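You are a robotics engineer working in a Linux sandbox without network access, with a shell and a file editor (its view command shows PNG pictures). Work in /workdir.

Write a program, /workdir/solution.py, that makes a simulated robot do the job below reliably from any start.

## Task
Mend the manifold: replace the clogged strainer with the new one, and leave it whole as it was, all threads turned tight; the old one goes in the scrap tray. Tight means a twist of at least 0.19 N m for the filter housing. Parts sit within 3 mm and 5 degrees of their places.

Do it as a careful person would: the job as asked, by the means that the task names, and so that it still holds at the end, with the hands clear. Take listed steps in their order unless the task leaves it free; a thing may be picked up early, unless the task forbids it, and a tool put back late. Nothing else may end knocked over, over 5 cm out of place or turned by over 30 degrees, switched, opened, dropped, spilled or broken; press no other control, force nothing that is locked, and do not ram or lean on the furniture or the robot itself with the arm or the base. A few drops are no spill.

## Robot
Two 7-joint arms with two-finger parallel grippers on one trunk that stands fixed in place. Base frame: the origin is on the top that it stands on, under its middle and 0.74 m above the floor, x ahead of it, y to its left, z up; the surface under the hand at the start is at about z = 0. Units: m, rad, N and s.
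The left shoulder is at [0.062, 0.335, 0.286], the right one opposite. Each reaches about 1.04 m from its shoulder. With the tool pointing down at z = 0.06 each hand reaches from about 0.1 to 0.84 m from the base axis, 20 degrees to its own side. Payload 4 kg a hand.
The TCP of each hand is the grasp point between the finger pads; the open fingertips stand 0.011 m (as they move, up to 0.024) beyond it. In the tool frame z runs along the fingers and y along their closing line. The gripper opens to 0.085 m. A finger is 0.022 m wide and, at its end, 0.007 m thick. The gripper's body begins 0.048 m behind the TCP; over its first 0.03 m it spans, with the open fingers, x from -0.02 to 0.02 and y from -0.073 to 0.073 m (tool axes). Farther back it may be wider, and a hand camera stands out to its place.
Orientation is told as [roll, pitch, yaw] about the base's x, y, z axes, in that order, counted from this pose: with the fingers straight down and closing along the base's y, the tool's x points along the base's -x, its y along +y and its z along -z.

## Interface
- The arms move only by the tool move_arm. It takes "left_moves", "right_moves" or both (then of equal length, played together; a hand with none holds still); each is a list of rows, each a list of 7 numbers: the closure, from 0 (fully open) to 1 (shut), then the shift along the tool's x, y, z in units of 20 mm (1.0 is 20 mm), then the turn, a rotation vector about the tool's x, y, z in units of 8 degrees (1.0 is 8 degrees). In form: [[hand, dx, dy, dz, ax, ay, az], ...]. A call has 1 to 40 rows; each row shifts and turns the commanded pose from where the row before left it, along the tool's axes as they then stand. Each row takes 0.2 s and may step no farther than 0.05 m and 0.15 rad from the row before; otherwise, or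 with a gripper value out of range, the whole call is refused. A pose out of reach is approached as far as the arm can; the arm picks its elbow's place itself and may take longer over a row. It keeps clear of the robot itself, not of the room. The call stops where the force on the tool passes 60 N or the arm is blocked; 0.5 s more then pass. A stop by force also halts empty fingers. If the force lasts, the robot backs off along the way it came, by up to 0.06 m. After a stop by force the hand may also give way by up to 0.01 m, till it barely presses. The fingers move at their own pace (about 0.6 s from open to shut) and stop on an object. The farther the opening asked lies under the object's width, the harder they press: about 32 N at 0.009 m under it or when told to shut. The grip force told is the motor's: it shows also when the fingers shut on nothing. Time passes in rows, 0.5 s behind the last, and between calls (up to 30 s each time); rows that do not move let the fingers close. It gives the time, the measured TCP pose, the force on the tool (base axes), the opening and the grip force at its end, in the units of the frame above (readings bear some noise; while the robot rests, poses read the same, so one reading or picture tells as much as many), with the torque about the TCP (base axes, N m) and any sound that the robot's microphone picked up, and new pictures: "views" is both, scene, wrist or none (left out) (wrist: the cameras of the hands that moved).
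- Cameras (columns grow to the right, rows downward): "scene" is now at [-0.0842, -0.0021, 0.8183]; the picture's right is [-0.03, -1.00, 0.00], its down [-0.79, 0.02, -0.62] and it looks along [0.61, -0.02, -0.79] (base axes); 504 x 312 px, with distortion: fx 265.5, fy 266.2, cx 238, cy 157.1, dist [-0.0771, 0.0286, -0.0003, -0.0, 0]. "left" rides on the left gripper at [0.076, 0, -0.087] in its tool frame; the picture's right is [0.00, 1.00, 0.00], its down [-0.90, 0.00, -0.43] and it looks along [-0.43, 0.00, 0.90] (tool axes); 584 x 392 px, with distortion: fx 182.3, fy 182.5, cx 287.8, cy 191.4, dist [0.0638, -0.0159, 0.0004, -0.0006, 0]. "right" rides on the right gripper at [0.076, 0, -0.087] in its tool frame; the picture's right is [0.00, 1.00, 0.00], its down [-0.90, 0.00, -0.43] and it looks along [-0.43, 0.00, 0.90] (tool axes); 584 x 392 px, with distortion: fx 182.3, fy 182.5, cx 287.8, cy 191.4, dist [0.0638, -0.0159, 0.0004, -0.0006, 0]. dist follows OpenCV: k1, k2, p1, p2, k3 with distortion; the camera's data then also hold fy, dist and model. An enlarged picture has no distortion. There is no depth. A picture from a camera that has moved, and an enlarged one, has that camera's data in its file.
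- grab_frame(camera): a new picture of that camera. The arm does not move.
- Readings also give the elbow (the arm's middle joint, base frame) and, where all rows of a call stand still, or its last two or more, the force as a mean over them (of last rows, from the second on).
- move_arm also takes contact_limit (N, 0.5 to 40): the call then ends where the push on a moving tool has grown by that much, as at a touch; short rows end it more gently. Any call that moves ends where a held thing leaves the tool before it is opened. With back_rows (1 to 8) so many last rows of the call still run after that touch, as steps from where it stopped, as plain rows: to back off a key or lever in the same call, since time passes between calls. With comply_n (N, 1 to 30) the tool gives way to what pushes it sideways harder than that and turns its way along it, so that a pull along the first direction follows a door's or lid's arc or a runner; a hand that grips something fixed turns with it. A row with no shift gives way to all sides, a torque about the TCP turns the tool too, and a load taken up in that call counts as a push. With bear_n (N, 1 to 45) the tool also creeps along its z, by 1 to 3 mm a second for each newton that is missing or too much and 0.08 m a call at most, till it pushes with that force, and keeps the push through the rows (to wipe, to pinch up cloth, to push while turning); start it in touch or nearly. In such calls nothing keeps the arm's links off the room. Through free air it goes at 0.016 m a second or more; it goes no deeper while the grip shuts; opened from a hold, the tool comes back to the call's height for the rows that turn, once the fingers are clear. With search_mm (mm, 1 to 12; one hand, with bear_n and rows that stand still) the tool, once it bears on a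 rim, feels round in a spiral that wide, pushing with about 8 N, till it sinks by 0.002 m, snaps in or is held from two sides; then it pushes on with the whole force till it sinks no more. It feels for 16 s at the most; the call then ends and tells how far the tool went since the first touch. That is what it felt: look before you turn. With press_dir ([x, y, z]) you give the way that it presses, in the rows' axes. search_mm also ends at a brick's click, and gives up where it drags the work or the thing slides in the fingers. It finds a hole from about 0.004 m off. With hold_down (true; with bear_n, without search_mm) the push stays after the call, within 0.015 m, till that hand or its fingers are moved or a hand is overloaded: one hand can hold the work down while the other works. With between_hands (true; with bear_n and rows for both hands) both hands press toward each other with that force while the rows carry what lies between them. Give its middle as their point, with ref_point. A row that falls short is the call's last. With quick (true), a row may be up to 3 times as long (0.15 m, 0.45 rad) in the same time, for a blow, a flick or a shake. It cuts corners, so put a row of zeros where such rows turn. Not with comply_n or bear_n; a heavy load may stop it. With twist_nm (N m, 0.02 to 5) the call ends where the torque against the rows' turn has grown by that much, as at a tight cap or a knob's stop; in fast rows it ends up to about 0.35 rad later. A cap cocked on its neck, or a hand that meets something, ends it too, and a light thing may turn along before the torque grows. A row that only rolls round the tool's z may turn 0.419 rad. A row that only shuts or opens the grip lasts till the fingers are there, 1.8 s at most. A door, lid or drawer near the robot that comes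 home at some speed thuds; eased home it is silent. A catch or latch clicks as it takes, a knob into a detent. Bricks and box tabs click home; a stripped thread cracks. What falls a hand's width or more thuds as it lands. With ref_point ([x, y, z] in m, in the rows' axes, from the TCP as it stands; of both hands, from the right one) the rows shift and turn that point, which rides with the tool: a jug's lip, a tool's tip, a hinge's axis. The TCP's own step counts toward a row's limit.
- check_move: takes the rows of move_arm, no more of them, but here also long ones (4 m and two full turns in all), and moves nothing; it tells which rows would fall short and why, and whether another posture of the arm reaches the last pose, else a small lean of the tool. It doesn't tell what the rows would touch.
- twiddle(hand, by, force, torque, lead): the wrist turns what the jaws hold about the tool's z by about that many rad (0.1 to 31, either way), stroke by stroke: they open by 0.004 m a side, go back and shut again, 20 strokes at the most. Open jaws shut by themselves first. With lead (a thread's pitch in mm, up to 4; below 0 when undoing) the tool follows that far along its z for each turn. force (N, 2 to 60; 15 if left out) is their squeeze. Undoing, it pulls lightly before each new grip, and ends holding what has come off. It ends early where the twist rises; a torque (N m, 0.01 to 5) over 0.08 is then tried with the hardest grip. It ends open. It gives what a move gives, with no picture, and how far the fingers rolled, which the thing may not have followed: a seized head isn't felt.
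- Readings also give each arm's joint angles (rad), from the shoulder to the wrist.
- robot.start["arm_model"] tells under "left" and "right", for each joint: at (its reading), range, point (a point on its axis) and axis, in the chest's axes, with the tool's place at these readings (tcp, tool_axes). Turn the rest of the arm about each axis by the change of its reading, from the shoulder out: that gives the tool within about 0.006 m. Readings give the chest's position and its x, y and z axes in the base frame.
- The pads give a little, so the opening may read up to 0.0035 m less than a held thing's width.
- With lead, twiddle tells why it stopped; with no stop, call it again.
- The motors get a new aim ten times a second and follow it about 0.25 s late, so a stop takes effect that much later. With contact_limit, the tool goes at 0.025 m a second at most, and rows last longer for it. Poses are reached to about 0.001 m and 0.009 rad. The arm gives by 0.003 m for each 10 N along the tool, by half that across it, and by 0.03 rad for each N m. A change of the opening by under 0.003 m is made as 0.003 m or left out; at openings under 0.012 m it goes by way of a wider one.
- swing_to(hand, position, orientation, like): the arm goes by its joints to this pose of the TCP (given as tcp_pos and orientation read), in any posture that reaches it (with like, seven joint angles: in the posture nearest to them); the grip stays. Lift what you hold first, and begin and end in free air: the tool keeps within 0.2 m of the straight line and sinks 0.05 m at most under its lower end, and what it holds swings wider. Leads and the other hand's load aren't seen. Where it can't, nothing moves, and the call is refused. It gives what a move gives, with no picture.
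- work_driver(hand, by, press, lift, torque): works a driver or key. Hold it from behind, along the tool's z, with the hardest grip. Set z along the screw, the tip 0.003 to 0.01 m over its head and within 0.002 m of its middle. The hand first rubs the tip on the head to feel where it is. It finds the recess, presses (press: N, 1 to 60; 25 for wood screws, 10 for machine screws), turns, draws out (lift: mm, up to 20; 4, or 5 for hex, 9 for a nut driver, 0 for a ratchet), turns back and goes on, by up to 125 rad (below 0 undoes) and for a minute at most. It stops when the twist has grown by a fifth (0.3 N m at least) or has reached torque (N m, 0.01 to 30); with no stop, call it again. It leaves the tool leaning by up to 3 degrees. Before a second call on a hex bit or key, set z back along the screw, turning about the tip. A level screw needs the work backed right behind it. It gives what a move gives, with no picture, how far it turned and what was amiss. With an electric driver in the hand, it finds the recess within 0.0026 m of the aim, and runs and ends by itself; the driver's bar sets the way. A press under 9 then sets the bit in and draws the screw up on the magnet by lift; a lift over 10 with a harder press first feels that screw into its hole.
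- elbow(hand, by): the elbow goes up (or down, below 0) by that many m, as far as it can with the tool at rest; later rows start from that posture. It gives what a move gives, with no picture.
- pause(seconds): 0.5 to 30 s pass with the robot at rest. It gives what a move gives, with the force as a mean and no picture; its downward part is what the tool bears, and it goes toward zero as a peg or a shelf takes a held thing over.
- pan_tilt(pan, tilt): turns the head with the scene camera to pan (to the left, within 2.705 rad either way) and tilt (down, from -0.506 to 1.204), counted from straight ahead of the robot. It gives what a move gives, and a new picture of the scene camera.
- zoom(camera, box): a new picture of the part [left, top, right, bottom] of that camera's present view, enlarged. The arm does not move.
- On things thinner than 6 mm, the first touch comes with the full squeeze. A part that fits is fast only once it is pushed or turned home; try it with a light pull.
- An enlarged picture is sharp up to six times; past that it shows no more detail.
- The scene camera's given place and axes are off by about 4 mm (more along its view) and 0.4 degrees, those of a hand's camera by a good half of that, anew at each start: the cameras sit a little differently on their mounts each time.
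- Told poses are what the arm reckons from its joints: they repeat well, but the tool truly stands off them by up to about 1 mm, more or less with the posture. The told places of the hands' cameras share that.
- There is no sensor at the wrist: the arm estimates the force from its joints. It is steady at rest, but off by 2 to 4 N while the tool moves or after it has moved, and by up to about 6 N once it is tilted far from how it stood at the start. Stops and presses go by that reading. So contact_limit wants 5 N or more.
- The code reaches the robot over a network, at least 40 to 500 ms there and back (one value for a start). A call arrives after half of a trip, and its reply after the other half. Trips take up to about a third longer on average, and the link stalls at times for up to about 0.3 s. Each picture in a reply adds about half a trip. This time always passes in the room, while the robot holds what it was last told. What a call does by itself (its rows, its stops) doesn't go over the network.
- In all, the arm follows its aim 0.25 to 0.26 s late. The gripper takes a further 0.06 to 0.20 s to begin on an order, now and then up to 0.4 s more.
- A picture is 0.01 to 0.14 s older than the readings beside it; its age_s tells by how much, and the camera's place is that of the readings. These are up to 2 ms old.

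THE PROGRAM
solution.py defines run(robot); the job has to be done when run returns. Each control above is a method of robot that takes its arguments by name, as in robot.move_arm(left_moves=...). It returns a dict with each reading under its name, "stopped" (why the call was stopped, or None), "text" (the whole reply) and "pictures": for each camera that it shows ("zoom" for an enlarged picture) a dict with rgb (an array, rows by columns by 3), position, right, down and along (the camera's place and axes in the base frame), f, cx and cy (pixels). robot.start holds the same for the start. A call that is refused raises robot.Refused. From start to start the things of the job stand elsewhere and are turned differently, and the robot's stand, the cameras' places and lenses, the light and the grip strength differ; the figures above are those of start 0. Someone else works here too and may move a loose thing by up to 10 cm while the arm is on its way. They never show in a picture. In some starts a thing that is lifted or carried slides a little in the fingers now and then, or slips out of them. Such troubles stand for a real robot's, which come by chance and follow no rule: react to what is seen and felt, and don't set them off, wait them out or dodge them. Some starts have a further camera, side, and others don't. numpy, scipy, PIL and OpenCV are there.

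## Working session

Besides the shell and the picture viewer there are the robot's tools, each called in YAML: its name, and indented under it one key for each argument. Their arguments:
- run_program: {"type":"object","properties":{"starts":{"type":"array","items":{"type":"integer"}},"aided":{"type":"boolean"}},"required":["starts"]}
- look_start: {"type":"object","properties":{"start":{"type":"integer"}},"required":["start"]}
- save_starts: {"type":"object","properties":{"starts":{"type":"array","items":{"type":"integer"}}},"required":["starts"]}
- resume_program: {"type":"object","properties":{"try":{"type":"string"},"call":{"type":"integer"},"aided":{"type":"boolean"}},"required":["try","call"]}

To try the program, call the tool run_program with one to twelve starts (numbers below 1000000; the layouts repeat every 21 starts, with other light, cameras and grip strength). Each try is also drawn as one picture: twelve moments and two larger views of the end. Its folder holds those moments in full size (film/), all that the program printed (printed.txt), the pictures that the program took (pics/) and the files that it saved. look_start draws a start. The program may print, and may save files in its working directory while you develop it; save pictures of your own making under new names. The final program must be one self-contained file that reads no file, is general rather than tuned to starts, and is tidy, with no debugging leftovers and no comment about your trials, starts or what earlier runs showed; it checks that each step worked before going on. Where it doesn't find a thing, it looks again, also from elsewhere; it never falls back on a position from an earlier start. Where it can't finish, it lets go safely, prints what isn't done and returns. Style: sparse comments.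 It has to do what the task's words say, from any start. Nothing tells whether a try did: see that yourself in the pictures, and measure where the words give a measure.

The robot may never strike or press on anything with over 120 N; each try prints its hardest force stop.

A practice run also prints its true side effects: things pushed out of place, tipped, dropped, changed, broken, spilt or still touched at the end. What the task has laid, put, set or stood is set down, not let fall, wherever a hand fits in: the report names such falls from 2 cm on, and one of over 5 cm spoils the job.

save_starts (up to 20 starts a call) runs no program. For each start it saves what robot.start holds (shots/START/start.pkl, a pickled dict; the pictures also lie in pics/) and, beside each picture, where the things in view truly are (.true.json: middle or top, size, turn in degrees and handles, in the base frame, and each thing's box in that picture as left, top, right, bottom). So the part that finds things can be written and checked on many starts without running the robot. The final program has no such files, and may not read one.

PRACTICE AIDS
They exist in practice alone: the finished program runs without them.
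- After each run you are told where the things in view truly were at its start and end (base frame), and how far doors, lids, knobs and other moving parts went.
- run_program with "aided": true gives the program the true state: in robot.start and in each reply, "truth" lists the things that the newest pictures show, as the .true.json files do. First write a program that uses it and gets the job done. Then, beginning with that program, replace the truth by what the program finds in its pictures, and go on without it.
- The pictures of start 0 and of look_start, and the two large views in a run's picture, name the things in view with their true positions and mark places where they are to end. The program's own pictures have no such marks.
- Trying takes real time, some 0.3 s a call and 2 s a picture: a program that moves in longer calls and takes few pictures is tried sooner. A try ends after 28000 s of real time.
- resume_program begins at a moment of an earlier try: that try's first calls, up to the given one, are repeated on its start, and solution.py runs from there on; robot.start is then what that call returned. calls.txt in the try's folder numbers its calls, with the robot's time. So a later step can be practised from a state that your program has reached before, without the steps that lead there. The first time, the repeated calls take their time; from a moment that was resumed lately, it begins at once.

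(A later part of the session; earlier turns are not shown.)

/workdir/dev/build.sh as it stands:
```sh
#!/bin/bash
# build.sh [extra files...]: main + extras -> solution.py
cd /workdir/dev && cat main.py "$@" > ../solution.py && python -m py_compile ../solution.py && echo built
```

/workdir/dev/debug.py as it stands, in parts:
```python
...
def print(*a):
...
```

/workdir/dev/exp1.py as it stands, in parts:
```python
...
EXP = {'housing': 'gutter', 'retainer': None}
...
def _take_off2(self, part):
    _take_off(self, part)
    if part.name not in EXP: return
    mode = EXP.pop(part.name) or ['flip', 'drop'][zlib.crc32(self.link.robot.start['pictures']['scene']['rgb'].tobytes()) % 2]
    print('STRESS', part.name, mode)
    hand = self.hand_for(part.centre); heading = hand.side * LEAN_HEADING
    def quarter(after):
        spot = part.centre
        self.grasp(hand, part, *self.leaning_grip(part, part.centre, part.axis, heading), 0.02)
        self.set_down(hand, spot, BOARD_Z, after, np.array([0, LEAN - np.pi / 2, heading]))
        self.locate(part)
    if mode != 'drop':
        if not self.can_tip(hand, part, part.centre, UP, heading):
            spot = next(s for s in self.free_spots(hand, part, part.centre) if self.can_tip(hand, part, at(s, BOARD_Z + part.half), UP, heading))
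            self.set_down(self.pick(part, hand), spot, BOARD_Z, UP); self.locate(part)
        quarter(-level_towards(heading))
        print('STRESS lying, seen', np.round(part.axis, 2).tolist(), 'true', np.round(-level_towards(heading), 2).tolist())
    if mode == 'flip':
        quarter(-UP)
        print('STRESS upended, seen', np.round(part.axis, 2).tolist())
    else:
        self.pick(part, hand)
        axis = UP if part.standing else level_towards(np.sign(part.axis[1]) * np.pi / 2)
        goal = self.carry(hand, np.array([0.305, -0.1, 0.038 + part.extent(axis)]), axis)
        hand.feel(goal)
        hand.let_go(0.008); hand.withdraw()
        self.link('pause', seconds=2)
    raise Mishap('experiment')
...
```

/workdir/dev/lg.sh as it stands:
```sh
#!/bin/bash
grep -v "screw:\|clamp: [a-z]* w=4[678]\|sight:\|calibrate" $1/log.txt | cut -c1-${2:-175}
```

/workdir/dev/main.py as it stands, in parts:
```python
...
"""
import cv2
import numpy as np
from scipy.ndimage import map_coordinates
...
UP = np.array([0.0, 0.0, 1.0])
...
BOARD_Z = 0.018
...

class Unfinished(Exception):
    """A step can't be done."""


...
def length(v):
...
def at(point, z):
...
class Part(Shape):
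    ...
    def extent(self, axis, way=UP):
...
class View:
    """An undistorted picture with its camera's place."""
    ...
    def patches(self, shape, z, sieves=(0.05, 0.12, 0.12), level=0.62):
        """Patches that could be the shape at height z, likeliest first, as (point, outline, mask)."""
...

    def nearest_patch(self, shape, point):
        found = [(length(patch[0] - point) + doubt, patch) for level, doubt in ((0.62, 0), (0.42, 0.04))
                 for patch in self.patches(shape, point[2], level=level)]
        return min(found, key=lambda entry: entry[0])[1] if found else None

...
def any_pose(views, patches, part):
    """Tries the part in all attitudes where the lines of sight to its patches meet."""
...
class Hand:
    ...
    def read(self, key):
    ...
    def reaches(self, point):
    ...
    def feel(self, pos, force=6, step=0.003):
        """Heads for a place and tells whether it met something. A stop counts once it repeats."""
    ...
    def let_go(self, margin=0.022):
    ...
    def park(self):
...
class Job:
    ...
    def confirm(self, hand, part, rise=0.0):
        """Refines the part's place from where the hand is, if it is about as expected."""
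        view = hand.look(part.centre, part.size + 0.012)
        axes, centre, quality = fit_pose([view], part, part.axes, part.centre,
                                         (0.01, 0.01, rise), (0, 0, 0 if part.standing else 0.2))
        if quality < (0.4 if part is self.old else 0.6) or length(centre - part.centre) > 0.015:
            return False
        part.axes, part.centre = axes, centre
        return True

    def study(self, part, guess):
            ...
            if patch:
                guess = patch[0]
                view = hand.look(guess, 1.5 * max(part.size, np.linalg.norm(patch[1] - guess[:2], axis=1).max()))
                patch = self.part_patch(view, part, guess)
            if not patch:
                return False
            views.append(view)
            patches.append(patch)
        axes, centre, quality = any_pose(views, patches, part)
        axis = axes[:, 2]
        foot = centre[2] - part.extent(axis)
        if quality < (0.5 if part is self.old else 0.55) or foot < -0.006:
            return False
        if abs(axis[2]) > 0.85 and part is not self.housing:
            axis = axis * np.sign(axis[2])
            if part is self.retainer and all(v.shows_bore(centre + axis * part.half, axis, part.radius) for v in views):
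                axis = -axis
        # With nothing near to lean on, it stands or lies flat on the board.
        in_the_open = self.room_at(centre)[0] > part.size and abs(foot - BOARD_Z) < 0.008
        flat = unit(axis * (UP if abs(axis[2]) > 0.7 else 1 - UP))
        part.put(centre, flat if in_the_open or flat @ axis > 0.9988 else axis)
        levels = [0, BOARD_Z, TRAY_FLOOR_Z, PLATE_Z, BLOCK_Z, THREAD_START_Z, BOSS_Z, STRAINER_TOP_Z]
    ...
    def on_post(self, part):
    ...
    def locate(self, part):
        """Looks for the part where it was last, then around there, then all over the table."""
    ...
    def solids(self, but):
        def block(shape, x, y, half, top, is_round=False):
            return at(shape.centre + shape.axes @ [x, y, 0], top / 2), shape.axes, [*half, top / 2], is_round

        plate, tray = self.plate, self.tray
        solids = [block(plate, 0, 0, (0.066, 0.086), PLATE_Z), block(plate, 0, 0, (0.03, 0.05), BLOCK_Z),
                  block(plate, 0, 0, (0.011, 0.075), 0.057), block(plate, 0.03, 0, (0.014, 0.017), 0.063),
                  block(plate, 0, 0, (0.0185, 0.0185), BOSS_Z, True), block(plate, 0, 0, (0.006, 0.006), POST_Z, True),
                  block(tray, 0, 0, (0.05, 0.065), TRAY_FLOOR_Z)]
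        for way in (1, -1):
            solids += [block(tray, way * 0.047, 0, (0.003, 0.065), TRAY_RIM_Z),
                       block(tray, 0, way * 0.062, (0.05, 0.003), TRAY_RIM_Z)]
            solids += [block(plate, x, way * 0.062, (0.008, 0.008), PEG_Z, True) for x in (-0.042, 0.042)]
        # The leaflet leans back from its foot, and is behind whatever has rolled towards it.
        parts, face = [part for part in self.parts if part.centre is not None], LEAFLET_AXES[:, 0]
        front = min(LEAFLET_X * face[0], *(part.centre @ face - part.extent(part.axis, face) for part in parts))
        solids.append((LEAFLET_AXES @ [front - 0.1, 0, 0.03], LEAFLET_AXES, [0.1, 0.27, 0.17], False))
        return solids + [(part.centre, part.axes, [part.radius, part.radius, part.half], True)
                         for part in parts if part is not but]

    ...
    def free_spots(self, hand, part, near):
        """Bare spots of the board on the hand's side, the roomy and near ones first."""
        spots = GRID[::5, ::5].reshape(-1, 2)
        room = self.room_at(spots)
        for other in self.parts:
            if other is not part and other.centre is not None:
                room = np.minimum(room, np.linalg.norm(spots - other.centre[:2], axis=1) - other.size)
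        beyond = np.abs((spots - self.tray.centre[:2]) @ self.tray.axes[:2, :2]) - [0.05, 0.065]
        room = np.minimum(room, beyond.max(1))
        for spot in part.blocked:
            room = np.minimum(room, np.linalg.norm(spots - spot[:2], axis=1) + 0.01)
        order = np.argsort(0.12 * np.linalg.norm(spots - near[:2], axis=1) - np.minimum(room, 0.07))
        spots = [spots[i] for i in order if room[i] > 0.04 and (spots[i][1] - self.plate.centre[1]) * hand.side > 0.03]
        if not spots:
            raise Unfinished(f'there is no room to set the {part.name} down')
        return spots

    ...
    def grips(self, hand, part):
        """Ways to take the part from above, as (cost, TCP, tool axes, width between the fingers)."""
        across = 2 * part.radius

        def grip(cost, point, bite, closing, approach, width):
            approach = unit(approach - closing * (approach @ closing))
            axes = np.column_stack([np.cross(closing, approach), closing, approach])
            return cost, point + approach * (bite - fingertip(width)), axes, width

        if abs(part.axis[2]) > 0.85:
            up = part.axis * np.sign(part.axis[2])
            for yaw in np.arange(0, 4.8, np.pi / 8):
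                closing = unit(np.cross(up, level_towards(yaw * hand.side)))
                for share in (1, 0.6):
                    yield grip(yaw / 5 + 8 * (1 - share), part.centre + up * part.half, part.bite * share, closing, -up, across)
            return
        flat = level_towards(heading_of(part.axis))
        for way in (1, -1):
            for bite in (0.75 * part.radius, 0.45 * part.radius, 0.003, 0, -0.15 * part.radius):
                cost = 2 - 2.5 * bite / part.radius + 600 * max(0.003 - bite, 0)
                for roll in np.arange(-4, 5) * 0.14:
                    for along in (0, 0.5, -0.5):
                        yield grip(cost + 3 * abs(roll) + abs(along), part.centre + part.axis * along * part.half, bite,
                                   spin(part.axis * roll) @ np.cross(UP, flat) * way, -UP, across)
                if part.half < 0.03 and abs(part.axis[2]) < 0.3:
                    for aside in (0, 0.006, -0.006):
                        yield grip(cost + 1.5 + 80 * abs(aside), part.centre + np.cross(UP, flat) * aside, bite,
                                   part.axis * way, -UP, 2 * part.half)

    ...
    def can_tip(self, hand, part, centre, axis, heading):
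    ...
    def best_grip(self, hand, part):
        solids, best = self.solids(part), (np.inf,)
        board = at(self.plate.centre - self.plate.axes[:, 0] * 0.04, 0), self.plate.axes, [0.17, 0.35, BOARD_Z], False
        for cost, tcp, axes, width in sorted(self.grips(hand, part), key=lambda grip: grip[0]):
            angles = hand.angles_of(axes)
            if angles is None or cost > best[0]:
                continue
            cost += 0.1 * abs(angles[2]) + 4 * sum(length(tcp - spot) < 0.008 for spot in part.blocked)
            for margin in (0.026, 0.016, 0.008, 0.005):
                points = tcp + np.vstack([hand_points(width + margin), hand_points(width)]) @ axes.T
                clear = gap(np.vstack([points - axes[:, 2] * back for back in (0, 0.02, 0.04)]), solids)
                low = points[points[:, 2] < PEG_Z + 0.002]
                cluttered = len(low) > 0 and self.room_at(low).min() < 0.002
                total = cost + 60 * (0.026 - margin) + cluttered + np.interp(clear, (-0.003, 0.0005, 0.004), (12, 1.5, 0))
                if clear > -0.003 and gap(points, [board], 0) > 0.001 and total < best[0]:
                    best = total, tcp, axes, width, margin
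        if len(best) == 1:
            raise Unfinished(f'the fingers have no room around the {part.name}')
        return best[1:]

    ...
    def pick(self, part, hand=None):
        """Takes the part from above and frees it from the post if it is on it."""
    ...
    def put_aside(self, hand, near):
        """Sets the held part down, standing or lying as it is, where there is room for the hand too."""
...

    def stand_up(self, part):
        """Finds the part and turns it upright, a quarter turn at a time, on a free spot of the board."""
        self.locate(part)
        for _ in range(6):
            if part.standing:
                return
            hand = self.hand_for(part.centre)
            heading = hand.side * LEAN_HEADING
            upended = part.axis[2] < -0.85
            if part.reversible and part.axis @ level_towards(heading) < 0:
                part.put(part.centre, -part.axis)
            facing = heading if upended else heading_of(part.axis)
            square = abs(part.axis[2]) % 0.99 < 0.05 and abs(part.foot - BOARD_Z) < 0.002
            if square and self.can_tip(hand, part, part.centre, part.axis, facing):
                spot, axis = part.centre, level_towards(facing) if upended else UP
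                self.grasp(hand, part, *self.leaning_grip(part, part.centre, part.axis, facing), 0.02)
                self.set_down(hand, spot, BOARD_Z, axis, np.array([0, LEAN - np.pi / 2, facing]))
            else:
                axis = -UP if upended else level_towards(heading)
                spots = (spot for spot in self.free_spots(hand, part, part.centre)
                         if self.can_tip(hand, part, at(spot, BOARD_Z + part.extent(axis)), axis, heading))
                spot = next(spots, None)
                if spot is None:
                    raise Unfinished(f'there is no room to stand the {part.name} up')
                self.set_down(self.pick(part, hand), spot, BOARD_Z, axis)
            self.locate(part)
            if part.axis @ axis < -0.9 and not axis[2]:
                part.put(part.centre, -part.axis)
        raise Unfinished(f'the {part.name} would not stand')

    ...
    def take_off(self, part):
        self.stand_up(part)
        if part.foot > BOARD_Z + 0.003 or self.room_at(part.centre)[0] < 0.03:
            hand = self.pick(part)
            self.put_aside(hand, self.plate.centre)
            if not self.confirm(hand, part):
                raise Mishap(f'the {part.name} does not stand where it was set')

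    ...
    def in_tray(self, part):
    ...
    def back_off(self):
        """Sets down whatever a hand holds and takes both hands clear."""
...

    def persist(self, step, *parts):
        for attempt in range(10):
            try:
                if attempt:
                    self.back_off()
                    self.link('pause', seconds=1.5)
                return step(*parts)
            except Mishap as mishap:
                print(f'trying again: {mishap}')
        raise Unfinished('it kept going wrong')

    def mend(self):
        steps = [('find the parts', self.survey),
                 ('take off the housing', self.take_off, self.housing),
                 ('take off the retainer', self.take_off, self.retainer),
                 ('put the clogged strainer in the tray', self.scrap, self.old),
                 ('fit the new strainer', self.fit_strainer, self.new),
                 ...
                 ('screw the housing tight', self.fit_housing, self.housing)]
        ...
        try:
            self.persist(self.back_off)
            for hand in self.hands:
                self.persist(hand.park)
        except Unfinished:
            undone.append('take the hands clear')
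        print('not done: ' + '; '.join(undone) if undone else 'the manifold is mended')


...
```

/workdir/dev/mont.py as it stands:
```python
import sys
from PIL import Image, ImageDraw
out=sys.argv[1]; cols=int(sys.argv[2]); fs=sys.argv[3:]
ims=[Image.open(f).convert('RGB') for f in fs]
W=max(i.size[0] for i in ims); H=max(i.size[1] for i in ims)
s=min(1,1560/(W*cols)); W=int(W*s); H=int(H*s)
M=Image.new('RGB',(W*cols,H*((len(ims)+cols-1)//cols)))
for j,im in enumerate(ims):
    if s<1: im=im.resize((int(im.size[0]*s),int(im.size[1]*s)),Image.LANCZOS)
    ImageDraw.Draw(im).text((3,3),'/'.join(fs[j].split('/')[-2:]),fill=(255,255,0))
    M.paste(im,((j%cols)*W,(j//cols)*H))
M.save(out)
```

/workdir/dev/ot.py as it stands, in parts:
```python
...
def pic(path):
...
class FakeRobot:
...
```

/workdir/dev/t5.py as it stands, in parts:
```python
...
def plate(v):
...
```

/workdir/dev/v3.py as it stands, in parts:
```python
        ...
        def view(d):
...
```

```bash
cd /workdir; f(){ echo "=== $1"; grep -v "screw:\|sight:\|calibrate\|glide" runs/020_start$1/log.txt | awk -v a=$2 -v b=$3 '($1+0>=a && $1+0<=b) || ($1+0==0 && on){on=1; print} $1+0>b{on=0}' | cut -c1-158; }; f 5 292 372; f 16 302 345;  f 16 468 480; f 3 290 420; f 12 330 470
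```

```text
=== 5
 299.8 study: False housing c=[305.1 -99.8  60.2] ax=[-0.01, 1.0, -0.0] guess [305.1 -99.8  42.2] q=0.47 #26
 316.2 study: True housing c=[ 293.5 -112.    24.2] ax=[0.01, 1.0, 0.0] guess [ 287.7 -119.8   42.2] q=0.88 #28 | err [-0.5  0.   0.2] tilt 90
 316.2 best_grip: tcp [297.2 -88.   48.5] ang [ -8.    0.  -90.7] w 48 m 5
 326.8 confirm: False housing c=[ 293.5 -112.    24.2] ax=[0.01, 1.0, 0.0] q=0.59 #29 | err [-0.5  0.   0.2] tilt 90
trying again: the housing is not where it was
 337.9 study: True housing c=[ 293.8 -112.6   22.8] ax=[-0.0, -1.0, -0.07] guess [ 293.5 -112.    42.2] q=0.64 #31 | err [-0.2 -0.6 -1.2] tilt 90
 337.9 best_grip: tcp [300.6 -88.5  48. ] ang [-16.   0. -89.] w 48 m 5
 349.7 confirm: False housing c=[ 293.8 -112.6   22.8] ax=[-0.0, -1.0, -0.07] q=0.46 #32 | err [-0.2 -0.6 -1.2] tilt 90
trying again: the housing is not where it was
 362.4 study: False housing c=[ 293.8 -112.6   22.8] ax=[-0.0, -1.0, -0.07] guess [ 293.8 -112.6   42.2] q=0.46 #34
=== 16
 310.0 study: True housing c=[ 298.1 -102.7   24.2] ax=[-0.0, 1.0, 0.0] guess [305.3 -99.5  42.2] q=0.98 #26 | err [ 1.1 -0.7  0.2] tilt 90
 310.0 best_grip: tcp [ 301.5 -102.7   48.5] ang [ -8.   0. -90.] w 48 m 5
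 320.9 confirm: True housing c=[ 297.9 -102.5   24.2] ax=[0.0, 1.0, 0.0] q=0.76 #27 | err [ 0.9 -0.5  0.2] tilt 90
 327.1 clamp: right w=45.6 gf=30 load=[-0.4  0.  24.7] F=[-0.8, -1.2, 5.2]
 329.2 check_hold: ok last fit [-0.6  0.3 25.6] tilt -88.4 model [-0.4  0.  24.7] q=0.94 #28 | err [ 0.4 -0.5  0.6] tilt 90
 336.2 check_hold: ok last fit [-1.4 -0.4 26.4] tilt -88.5 model [-0.4  0.  24.7] q=0.98 #29 | err [-0.5  0.7  0.2] tilt 90
 341.0 feel: True pos [ 396.8 -111.2   66.8] foot 18.0 F=[0.2, 0.1, 0.4] snd=
=== 16
 475.2 study: True retainer c=[305.6 -96.    8.6] ax=[0.05, 0.01, 1.0] guess [304.9 -99.9  30. ] q=0.94 #47 | err [1.6 0.  0.6] tilt 0
could not take off the retainer: the fingers have no room around the retainer
not done: take off the retainer; put the clogged strainer in the tray; fit the new strainer; press the retainer home; screw the housing tight
=== 3
 298.2 study: True housing c=[ 297.4 -105.    24.2] ax=[-0.0, 1.0, 0.0] guess [304.7 -99.6  42.2] q=0.92 #27 | err [ 0.4 -1.   0.2] tilt 90
 298.2 best_grip: tcp [ 300.8 -105.    48.5] ang [ -8.   0. -90.] w 48 m 5
 308.9 confirm: True housing c=[ 297.6 -105.6   24.2] ax=[0.0, 1.0, 0.0] q=0.84 #28 | err [ 0.6 -1.6  0.2] tilt 90
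 316.2 clamp: right w=45.8 gf=41 load=[-0.3  0.  23.9] F=[-2.3, 1.3, -0.2]
 318.2 check_hold: ok last fit [-1.2  0.8 25.1] tilt -88.8 model [-0.3  0.  23.9] q=0.95 #29 | err [ 0.1 -1.2  0.2] tilt 90
trying again: the housing slipped out of the fingers
 337.9 study: True housing c=[ 356.6 -135.7   42.2] ax=[0.99, -0.11, -0.0] guess [ 298.1 -106.2   42.2] q=1.00 #31 | err [ 0.6 -0.7  0.2] tilt 90
 337.9 best_grip: tcp [ 356.6 -135.7   44.9] ang [ 0.   0.  -6.1] w 48 m 26
 344.6 confirm: True housing c=[ 356.5 -135.7   42.2] ax=[0.99, -0.11, 0.0] q=0.89 #32 | err [ 0.5 -0.7  0.2] tilt 90
 355.4 clamp: right w=46.9 gf=42 load=[-0.3  0.   1.4] F=[-0.8, -1.2, 2.5]
 357.0 check_hold: ok last fit [-0.2 -0.6  2.7] tilt 90.8 model [-0.3  0.   1.4] q=0.97 #33 | err [ 1.2 -0.   0.4] tilt 90
 361.1 check_hold: ok last fit [-0.2  0.7  2.8] tilt 90.4 model [-0.3  0.   1.4] q=0.90 #34 | err [ 0.2 -0.8  0.7] tilt 90
 365.9 feel: True pos [ 401.2 -139.5   43.6] foot 18.0 F=[-1.9, -0.5, -1.8] snd=
 375.3 study: True housing c=[ 401.6 -139.5   42.2] ax=[0.25, -0.97, 0.0] guess [ 401.3 -139.8   42.2] q=0.98 #36 | err [ 1.6 -0.5  0.2] tilt 90
 385.5 confirm: True housing c=[ 401.5 -141.3   42.2] ax=[0.26, -0.97, 0.0] q=0.81 #37 | err [ 1.5 -2.3  0.2] tilt 90
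 393.2 clamp: right w=47.3 gf=42 load=[14.8 -0.  22.3] F=[-1.4, 0.2, -0.1]
trying again: the housing slipped out of the fingers
 409.9 study: True housing c=[ 402.  -144.    42.2] ax=[0.21, -0.98, 0.0] guess [ 401.8 -141.2   42.2] q=0.99 #39 | err [1.  0.  0.2] tilt 90
 420.0 confirm: True housing c=[ 401.9 -145.    42.2] ax=[0.22, -0.98, 0.0] q=0.81 #40 | err [ 0.9 -1.   0.2] tilt 90
=== 12
 339.4 study: False housing c=[ 305.1 -100.5   60.9] ax=[-0.0, 1.0, 0.0] guess [ 305.1 -100.5   42.2] q=0.38 #26
 360.4 study: True housing c=[ 290.8 -107.6   24.2] ax=[0.03, 1.0, 0.0] guess [ 287.5 -117.1   42.2] q=0.85 #28 | err [0.8 0.4 0.2] tilt 90
 360.4 best_grip: tcp [295.  -83.7  48.5] ang [ -8.   0. -92.] w 48 m 5
 372.3 confirm: True housing c=[ 290.5 -107.7   24.2] ax=[0.03, 1.0, 0.0] q=0.62 #29 | err [0.5 0.3 0.2] tilt 90
 384.4 clamp: right w=46.5 gf=39 load=[-23.7  -0.   23. ] F=[0.3, -1.5, 1.0]
trying again: the housing slipped out of the fingers
 399.6 study: True housing c=[ 297.4 -122.6   24.2] ax=[-0.02, -1.0, 0.0] guess [ 290.5 -107.7   42.2] q=0.61 #31 | err [ 1.4 -0.6  0.2] tilt 90
 399.6 best_grip: tcp [301.4 -98.7  48.5] ang [ -8.    0.  -91.3] w 48 m 5
 411.4 confirm: True housing c=[ 296.8 -122.    24.2] ax=[-0.02, -1.0, 0.0] q=0.68 #32 | err [0.8 0.  0.2] tilt 90
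 419.5 clamp: right w=45.6 gf=39 load=[-23.7   0.   25.3] F=[-1.5, -1.4, 4.5]
 421.5 check_hold: SLID last fit [-24.6   0.7  28.9] tilt 90.1 model [-25.3   0.   30.7] q=0.77 #33 | err [-0.  -2.3 -2.6] tilt 90
 424.4 check_hold: ok last fit [-24.9   0.7  29.4] tilt 89.5 model [-25.3   0.   30.7] q=0.87 #34 | err [-0.6 -1.9 -2.4] tilt 90
 427.5 check_hold: ok last fit [-24.5   0.7  28.6] tilt 90.6 model [-25.3   0.   30.7] q=0.73 #35 | err [ 0.4 -1.5 -2.9] tilt 88
trying again: the housing slipped out of the fingers
 452.6 study: True housing c=[ 396.4 -117.6   42.2] ax=[-0.24, 0.97, -0.0] guess [ 402.  -118.4   42.2] q=0.99 #37 | err [1.4 0.4 0.2] tilt 90
 452.6 best_grip: tcp [ 396.4 -117.6   44.9] ang [  0.    0.  -76.4] w 48 m 26
 461.6 confirm: True housing c=[ 396.4 -118.    42.2] ax=[-0.25, 0.97, 0.0] q=0.83 #38 | err [ 1.4 -0.   0.2] tilt 90
 469.7 clamp: right w=46.8 gf=40 load=[-0.1  0.   2. ] F=[-0.9, -1.2, 1.3]
```

```bash
cd /workdir; R=runs/020_start5; python dev/mont.py m0.png 4 $R/d02[5-9]* $R/d03[0-4]* runs/020_start12/d02[56]*
```

```text
(no output)
```

View /workdir/m0.png

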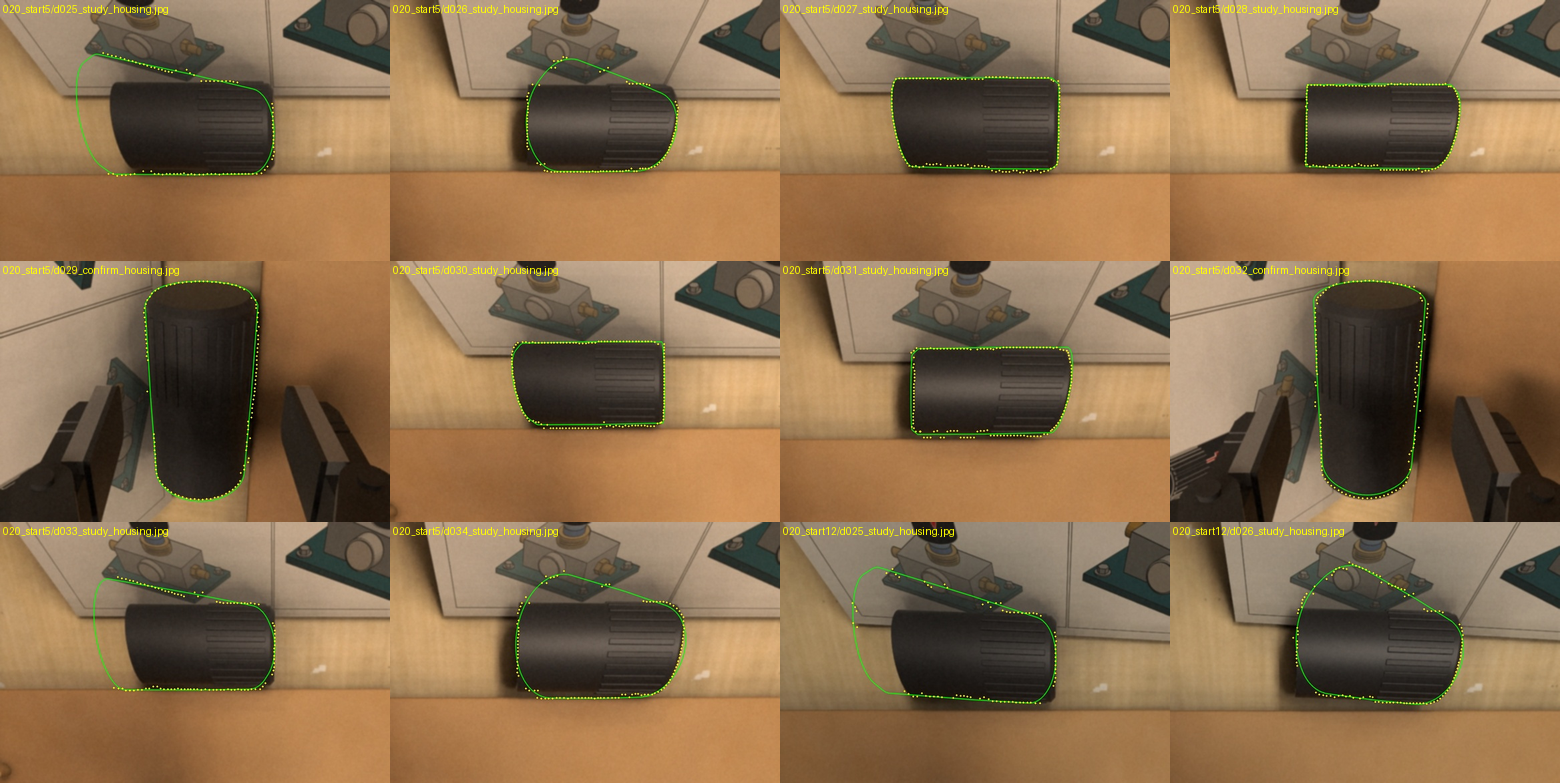

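```bash
cd /workdir; python - <<'E'
s=open('dev/main.py').read()
def rep(a,b,n=1):
    global s
    assert s.count(a)==n,(s.count(a),a)
    s=s.replace(a,b)
rep("""    def nearest_patch(self, shape, point):
        found = [(length(patch[0] - point) + doubt, patch) for level, doubt in ((0.62, 0), (0.42, 0.04))
                 for patch in self.patches(shape, point[2], level=level)]
""","""    def nearest_patch(self, shape, point, levels=(0.62, 0.42)):
        found = [(length(patch[0] - point) + 0.04 * rank, patch) for rank, level in enumerate(levels)
                 for patch in self.patches(shape, point[2], level=level)]
""")
rep("""        axes, centre, quality = any_pose(views, patches, part)
        axis = axes[:, 2]
""","""        axes, centre, quality = any_pose(views, patches, part)
        cores = [view.nearest_patch(part, guess, (0.85,)) for view in views]
        if quality < 0.8 and all(cores):
            axes, centre, quality = max((axes, centre, quality), any_pose(views, cores, part), key=lambda fit: fit[2])
        axis = axes[:, 2]
""")
rep("if quality < (0.4 if part is self.old else 0.6) or","if quality < (0.6 if part.standing and part is not self.old else 0.42) or")
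rep('''class Unfinished(Exception):''','''class Crowded(Mishap):
    def __init__(self, part):
        super().__init__(f'there is no room to handle the {part.name}')
        self.part = part


class Unfinished(Exception):''')
rep("""raise Unfinished(f'the fingers have no room around the {part.name}')""","raise Crowded(part)")
rep("""raise Unfinished(f'there is no room to stand the {part.name} up')""","raise Crowded(part)")
rep('''        """Bare spots of the board on the hand's side, the roomy and near ones first."""''',
    '''        """Bare spots of the board in the hand's reach, the roomy and near ones first."""''')
rep("""        order = np.argsort(0.12 * np.linalg.norm(spots - near[:2], axis=1) - np.minimum(room, 0.07))
        spots = [spots[i] for i in order if room[i] > 0.04 and (spots[i][1] - self.plate.centre[1]) * hand.side > 0.03]
""","""        other_side = (spots[:, 1] - self.plate.centre[1]) * np.sign(near[1] - self.plate.centre[1]) < 0.03
        order = np.argsort(0.12 * np.linalg.norm(spots - near[:2], axis=1) - np.minimum(room, 0.07) + other_side)
        spots = [spots[i] for i in order if room[i] > 0.04 and hand.reaches(spots[i])]
""")
rep("""            self.put_aside(hand, self.plate.centre)
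""","""            self.put_aside(hand, self.plate.centre + [0, 0.01 * hand.side, 0])
""")
rep("""    def stand_up(self, part):""",'''    def make_room(self, part):
        """Moves the loose part nearest to this one over to the other side of the board."""
        loose = [other for other in self.parts if other is not part and other.centre is not None
                 and not self.on_post(other) and not self.in_tray(other) and length(other.centre - part.centre) < 0.3]
        if not loose:
            raise Unfinished(f'there is no room to handle the {part.name}')
        other = min(loose, key=lambda other: length(other.centre - part.centre) - 3 * other.half)
        self.locate(other)
        away = np.sign(self.plate.centre[1] - part.centre[1])
        self.put_aside(self.pick(other), self.plate.centre + [0, 0.2 * away, 0])

    def stand_up(self, part):''')
rep("""        for attempt in range(10):
            try:
                if attempt:
                    self.back_off()
                    self.link('pause', seconds=1.5)
                return step(*parts)
            except Mishap as mishap:
                print(f'trying again: {mishap}')
""","""        trouble = None
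        for _ in range(12):
            try:
                if trouble:
                    self.back_off()
                    self.link('pause', seconds=1.5)
                if isinstance(trouble, Crowded):
                    self.make_room(trouble.part)
                return step(*parts)
            except Mishap as mishap:
                trouble = mishap
                print(f'trying again: {mishap}')
""")
open('dev/main.py','w').write(s)
E
cat >> dev/ot.py <<'E'
import re,os
def replay(run,nums,hand):
    """Views behind overlay numbers of a run."""
    R='/workdir/runs/%s/'%run; fs=sorted(glob.glob(R+'pics/*_zoom.png'))
    small=[cv2.resize(cv2.imread(f),(73,49),interpolation=cv2.INTER_AREA).astype(int) for f in fs]
    m=[l for l in open(R+'log.txt') if 'calibrate: True '+hand in l][0]
    t,r=[np.array(re.search(k+r'=\[(.*?)\]',m)[1].split(),float) for k in (' t',' r')]
    err=np.r_[t/1000,np.radians(r/10)]
    b=View(pic(fs[0 if hand=='left' else 5]),None,np.zeros(6)).board
    out=[]
    for n in nums:
        o=cv2.resize(cv2.imread(glob.glob(R+'d%03d_*'%n)[0]),(73,49),interpolation=cv2.INTER_AREA).astype(int)
        out.append(View(pic(fs[int(np.argmin([np.abs(o-s).mean() for s in small]))]),b,err))
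    return out
E
cat > dev/v7.py <<'E'
from ot import *
J=Job(FakeRobot())
for run,nums in (('020_start5',(25,26)),('020_start5',(30,31)),('020_start5',(33,34)),('020_start12',(25,26)),('020_start12',(30,31))):
    vs=replay(run,nums,'right'); g=np.array([.29,-.11,.042])
    for lv in ((0.62,0.42),(0.78,),(0.85,)):
        ps=[v.nearest_patch(J.housing,g,lv) for v in vs]
        if not all(ps): print(run,nums,lv,'none'); continue
        ax,c,q=any_pose(vs,ps,J.housing); print(run,nums,lv,ax[:,2],c*1000,'%.2f'%q)
E
cd dev; python v7.py
```

```text
020_start5 (25, 26) (0.62, 0.42) [ 0.011 -0.683  0.731] [ 297.847 -112.696   61.019] 0.47
020_start5 (25, 26) (0.78,) [0.012 1.    0.008] [ 293.424 -112.06    21.841] 0.77
020_start5 (25, 26) (0.85,) [0.012 1.    0.007] [ 293.424 -112.056   21.847] 0.76
020_start5 (30, 31) (0.62, 0.42) [-0.002 -0.998 -0.067] [ 293.753 -112.516   22.823] 0.64
020_start5 (30, 31) (0.78,) [0.013 1.    0.01 ] [ 293.542 -112.038   22.114] 0.84
020_start5 (30, 31) (0.85,) [0.017 0.999 0.03 ] [ 293.54  -112.043   22.126] 0.85
020_start5 (33, 34) (0.62, 0.42) [-0.027  0.682 -0.731] [ 297.923 -112.092   64.797] 0.45
020_start5 (33, 34) (0.78,) [0.013 1.    0.012] [ 293.56  -112.082   22.174] 0.83
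020_start5 (33, 34) (0.85,) [0.016 1.    0.027] [ 293.564 -112.08    22.205] 0.82
020_start12 (25, 26) (0.62, 0.42) [-0.039 -0.678  0.734] [ 292.015 -108.793   64.32 ] 0.37
020_start12 (25, 26) (0.78,) [0.03  0.999 0.011] [ 290.786 -108.02    21.979] 0.80
020_start12 (25, 26) (0.85,) [0.03  0.999 0.011] [ 290.787 -108.021   21.981] 0.80
020_start12 (30, 31) (0.62, 0.42) [-0.023 -0.999  0.034] [ 297.436 -122.631   22.323] 0.60
020_start12 (30, 31) (0.78,) [ 0.016  1.    -0.027] [ 297.023 -122.793   24.672] 0.60
020_start12 (30, 31) (0.85,) [-0.024 -0.999  0.027] [ 297.433 -122.69    22.42 ] 0.62
```

```bash
cd /workdir; grep "sight: True scrap" runs/020_start19/log.txt; python - <<'E'
s=open('dev/main.py').read()
def rep(a,b,n=1):
    global s
    assert s.count(a)==n,(s.count(a),a)
    s=s.replace(a,b)
rep("guess, (0.85,))","guess, (0.8,))")
rep("*(part.centre @ face - part.extent(part.axis, face) for part in parts))","*(part.centre @ face - part.extent(part.axis, face) - 0.007 for part in parts))")
rep("""yield grip(cost + 3 * abs(roll) + abs(along), part.centre + part.axis * along * part.half, bite,
""","""yield grip(cost + 3 * abs(roll) + 3 * abs(along), part.centre + part.axis * along * part.half, bite,
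""")
rep("""        try:
            self.persist(self.back_off)
            for hand in self.hands:
                self.persist(hand.park)
        except Unfinished:
""","""        with suppress(Unfinished):
            self.persist(self.back_off)
        try:
            self.persist(self.leave)
        except Unfinished:
""")
rep("""    def persist(self, step, *parts):""","""    def leave(self):
        for hand in self.hands:
            if hand.part:
                hand.feel(at(hand.aim, 0))
                hand.let_go()
            hand.park()

    def persist(self, step, *parts):""")
rep("import cv2\n","from contextlib import suppress\n\nimport cv2\n")
open('dev/main.py','w').write(s)
E
cd dev; python v6.py; cd ..; dev/lg.sh runs/020_start19 160 | grep -B3 -A14 "take off the retainer" | grep -v twist | cut -c1-160
```

```text
  42.5 sight: True scrap tray c=[ 547.3 -237.8   48. ] ax=[0.0, 0.0, 1.0] yaw 0
 640.2 sight: True scrap tray c=[ 538.8 -240.3   48. ] ax=[0.0, 0.0, 1.0] yaw -0
0.255 [ 0.27  -0.1    0.024] ang [-16.   0. -90.] bite 3.0 m 0.008 clear 3.9 1.4s
0.265 [ 0.28  -0.1    0.024] ang [-16.   0. -90.] bite 3.0 m 0.008 clear 3.9 1.4s
0.275 [ 0.29  -0.1    0.024] ang [ -8.   0. -90.] bite 0.0 m 0.005 clear 2.7 1.9s
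0.282 [ 0.297 -0.1    0.025] ang [ -8.   0. -90.] bite 0.0 m 0.005 clear 2.7 1.9s
0.29 [ 0.301 -0.1    0.033] ang [-16.   0. -90.] bite 3.0 m 0.008 clear 3.9 1.1s
0.297 [ 0.305 -0.1    0.037] ang [-24.   0. -90.] bite 3.0 m 0.026 clear 5.3 0.8s
None [ 0.42  -0.12   0.042] ang [  0.   0. -90.] bite 18.1 m 0.026 clear 23.4 0.0s
654
0.34192609786987305
 608.7 glide: stop pos [ 436.6 -255.2   45.6] F=[1.5, 1.8, 1.1]
 608.7 feel: True pos [ 436.6 -255.2   45.6] foot 19.8 F=[1.5, 1.8, 1.1] snd=pop
 619.2 study: True retainer c=[ 441.1 -270.6   26. ] ax=[0.0, 0.0, 1.0] guess [ 440.3 -269.9   30. ] q=0.99 #74 | err [ 1.1 -0.6  0. ] tilt 0
done: take off the retainer
 623.0 confirm: True clogged strainer c=[530.5  -0.7 107.5] ax=[0.0, 0.0, 1.0] q=0.91 #75 | err [ 0.5 -0.7 -0.5] tilt 0
 623.0 best_grip: tcp [530.5  -0.7 133.6] ang [0. 0. 0.] w 26 m 26
 626.4 confirm: True clogged strainer c=[530.4  -0.4 107.5] ax=[0.0, 0.0, 1.0] q=0.91 #76 | err [ 0.4 -0.4 -0.5] tilt 0
 631.7 clamp: right w=25.9 gf=33 load=[ 0.  -0.  25.8] F=[1.3, 1.7, 0.8]
 633.5 feel: False pos [530.3  -0.2 145.5] foot 92.2 F=[0.6, 1.8, -0.7] snd=pop
 636.6 check_hold: ok last fit [ 0.3 -0.2 26.5] tilt 0.3 model [ 0.  -0.  25.8] q=0.85 #77 | err [ 0.4 -0.4  0.4] tilt 0
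 640.2 check_hold: ok last fit [-0.  -0.4 26.4] tilt 0.3 model [ 0.  -0.  25.8] q=0.87 #78 | err [ 0.5 -0.3  0. ] tilt 0
 641.7 check_hold: ok last fit [-4.4 -1.2 36.7] tilt 0.3 model [ 0.  -0.  25.8] q=0.62 #79 | err [ 0.5 -0.1  0. ] tilt 0
 643.2 check_hold: ok last fit [ 0.1  0.  26.6] tilt 0.3 model [ 0.  -0.  25.8] q=0.88 #80 | err [ 0.5 -0.  -0.1] tilt 0
 654.6 glide: stop pos [ 539.6 -240.8   75.6] F=[1.6, 1.4, 1.8]
 655.8 glide: stop pos [ 539.7 -240.7   75.6] F=[1.7, 1.0, 1.7]
 655.8 feel: True pos [ 539.7 -240.7   75.6] foot 22.3 F=[1.7, 1.0, 1.7] snd=pop
 659.4 confirm: True clogged strainer c=[ 539.8 -240.6   49.5] ax=[0.0, 0.0, 1.0] q=0.75 #81 | err [ 0.8 -0.6 -0.5] tilt 0
done: put the clogged strainer in the tray
```

```bash
cd /workdir; python - <<'E'
s=open('dev/exp1.py').read()
s=s.replace("""            spot = next(s for s in self.free_spots(hand, part, part.centre) if self.can_tip(hand, part, at(s, BOARD_Z + part.half), UP, heading))
""","""            spot = next((s for s in self.free_spots(hand, part, part.centre) if self.can_tip(hand, part, at(s, BOARD_Z + part.half), UP, heading)), None)
            if spot is None:
                EXP[part.name] = mode
                raise Crowded(part)
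""")
open('dev/exp1.py','w').write(s)
E
dev/build.sh debug.py exp1.py
```

```text
built
```

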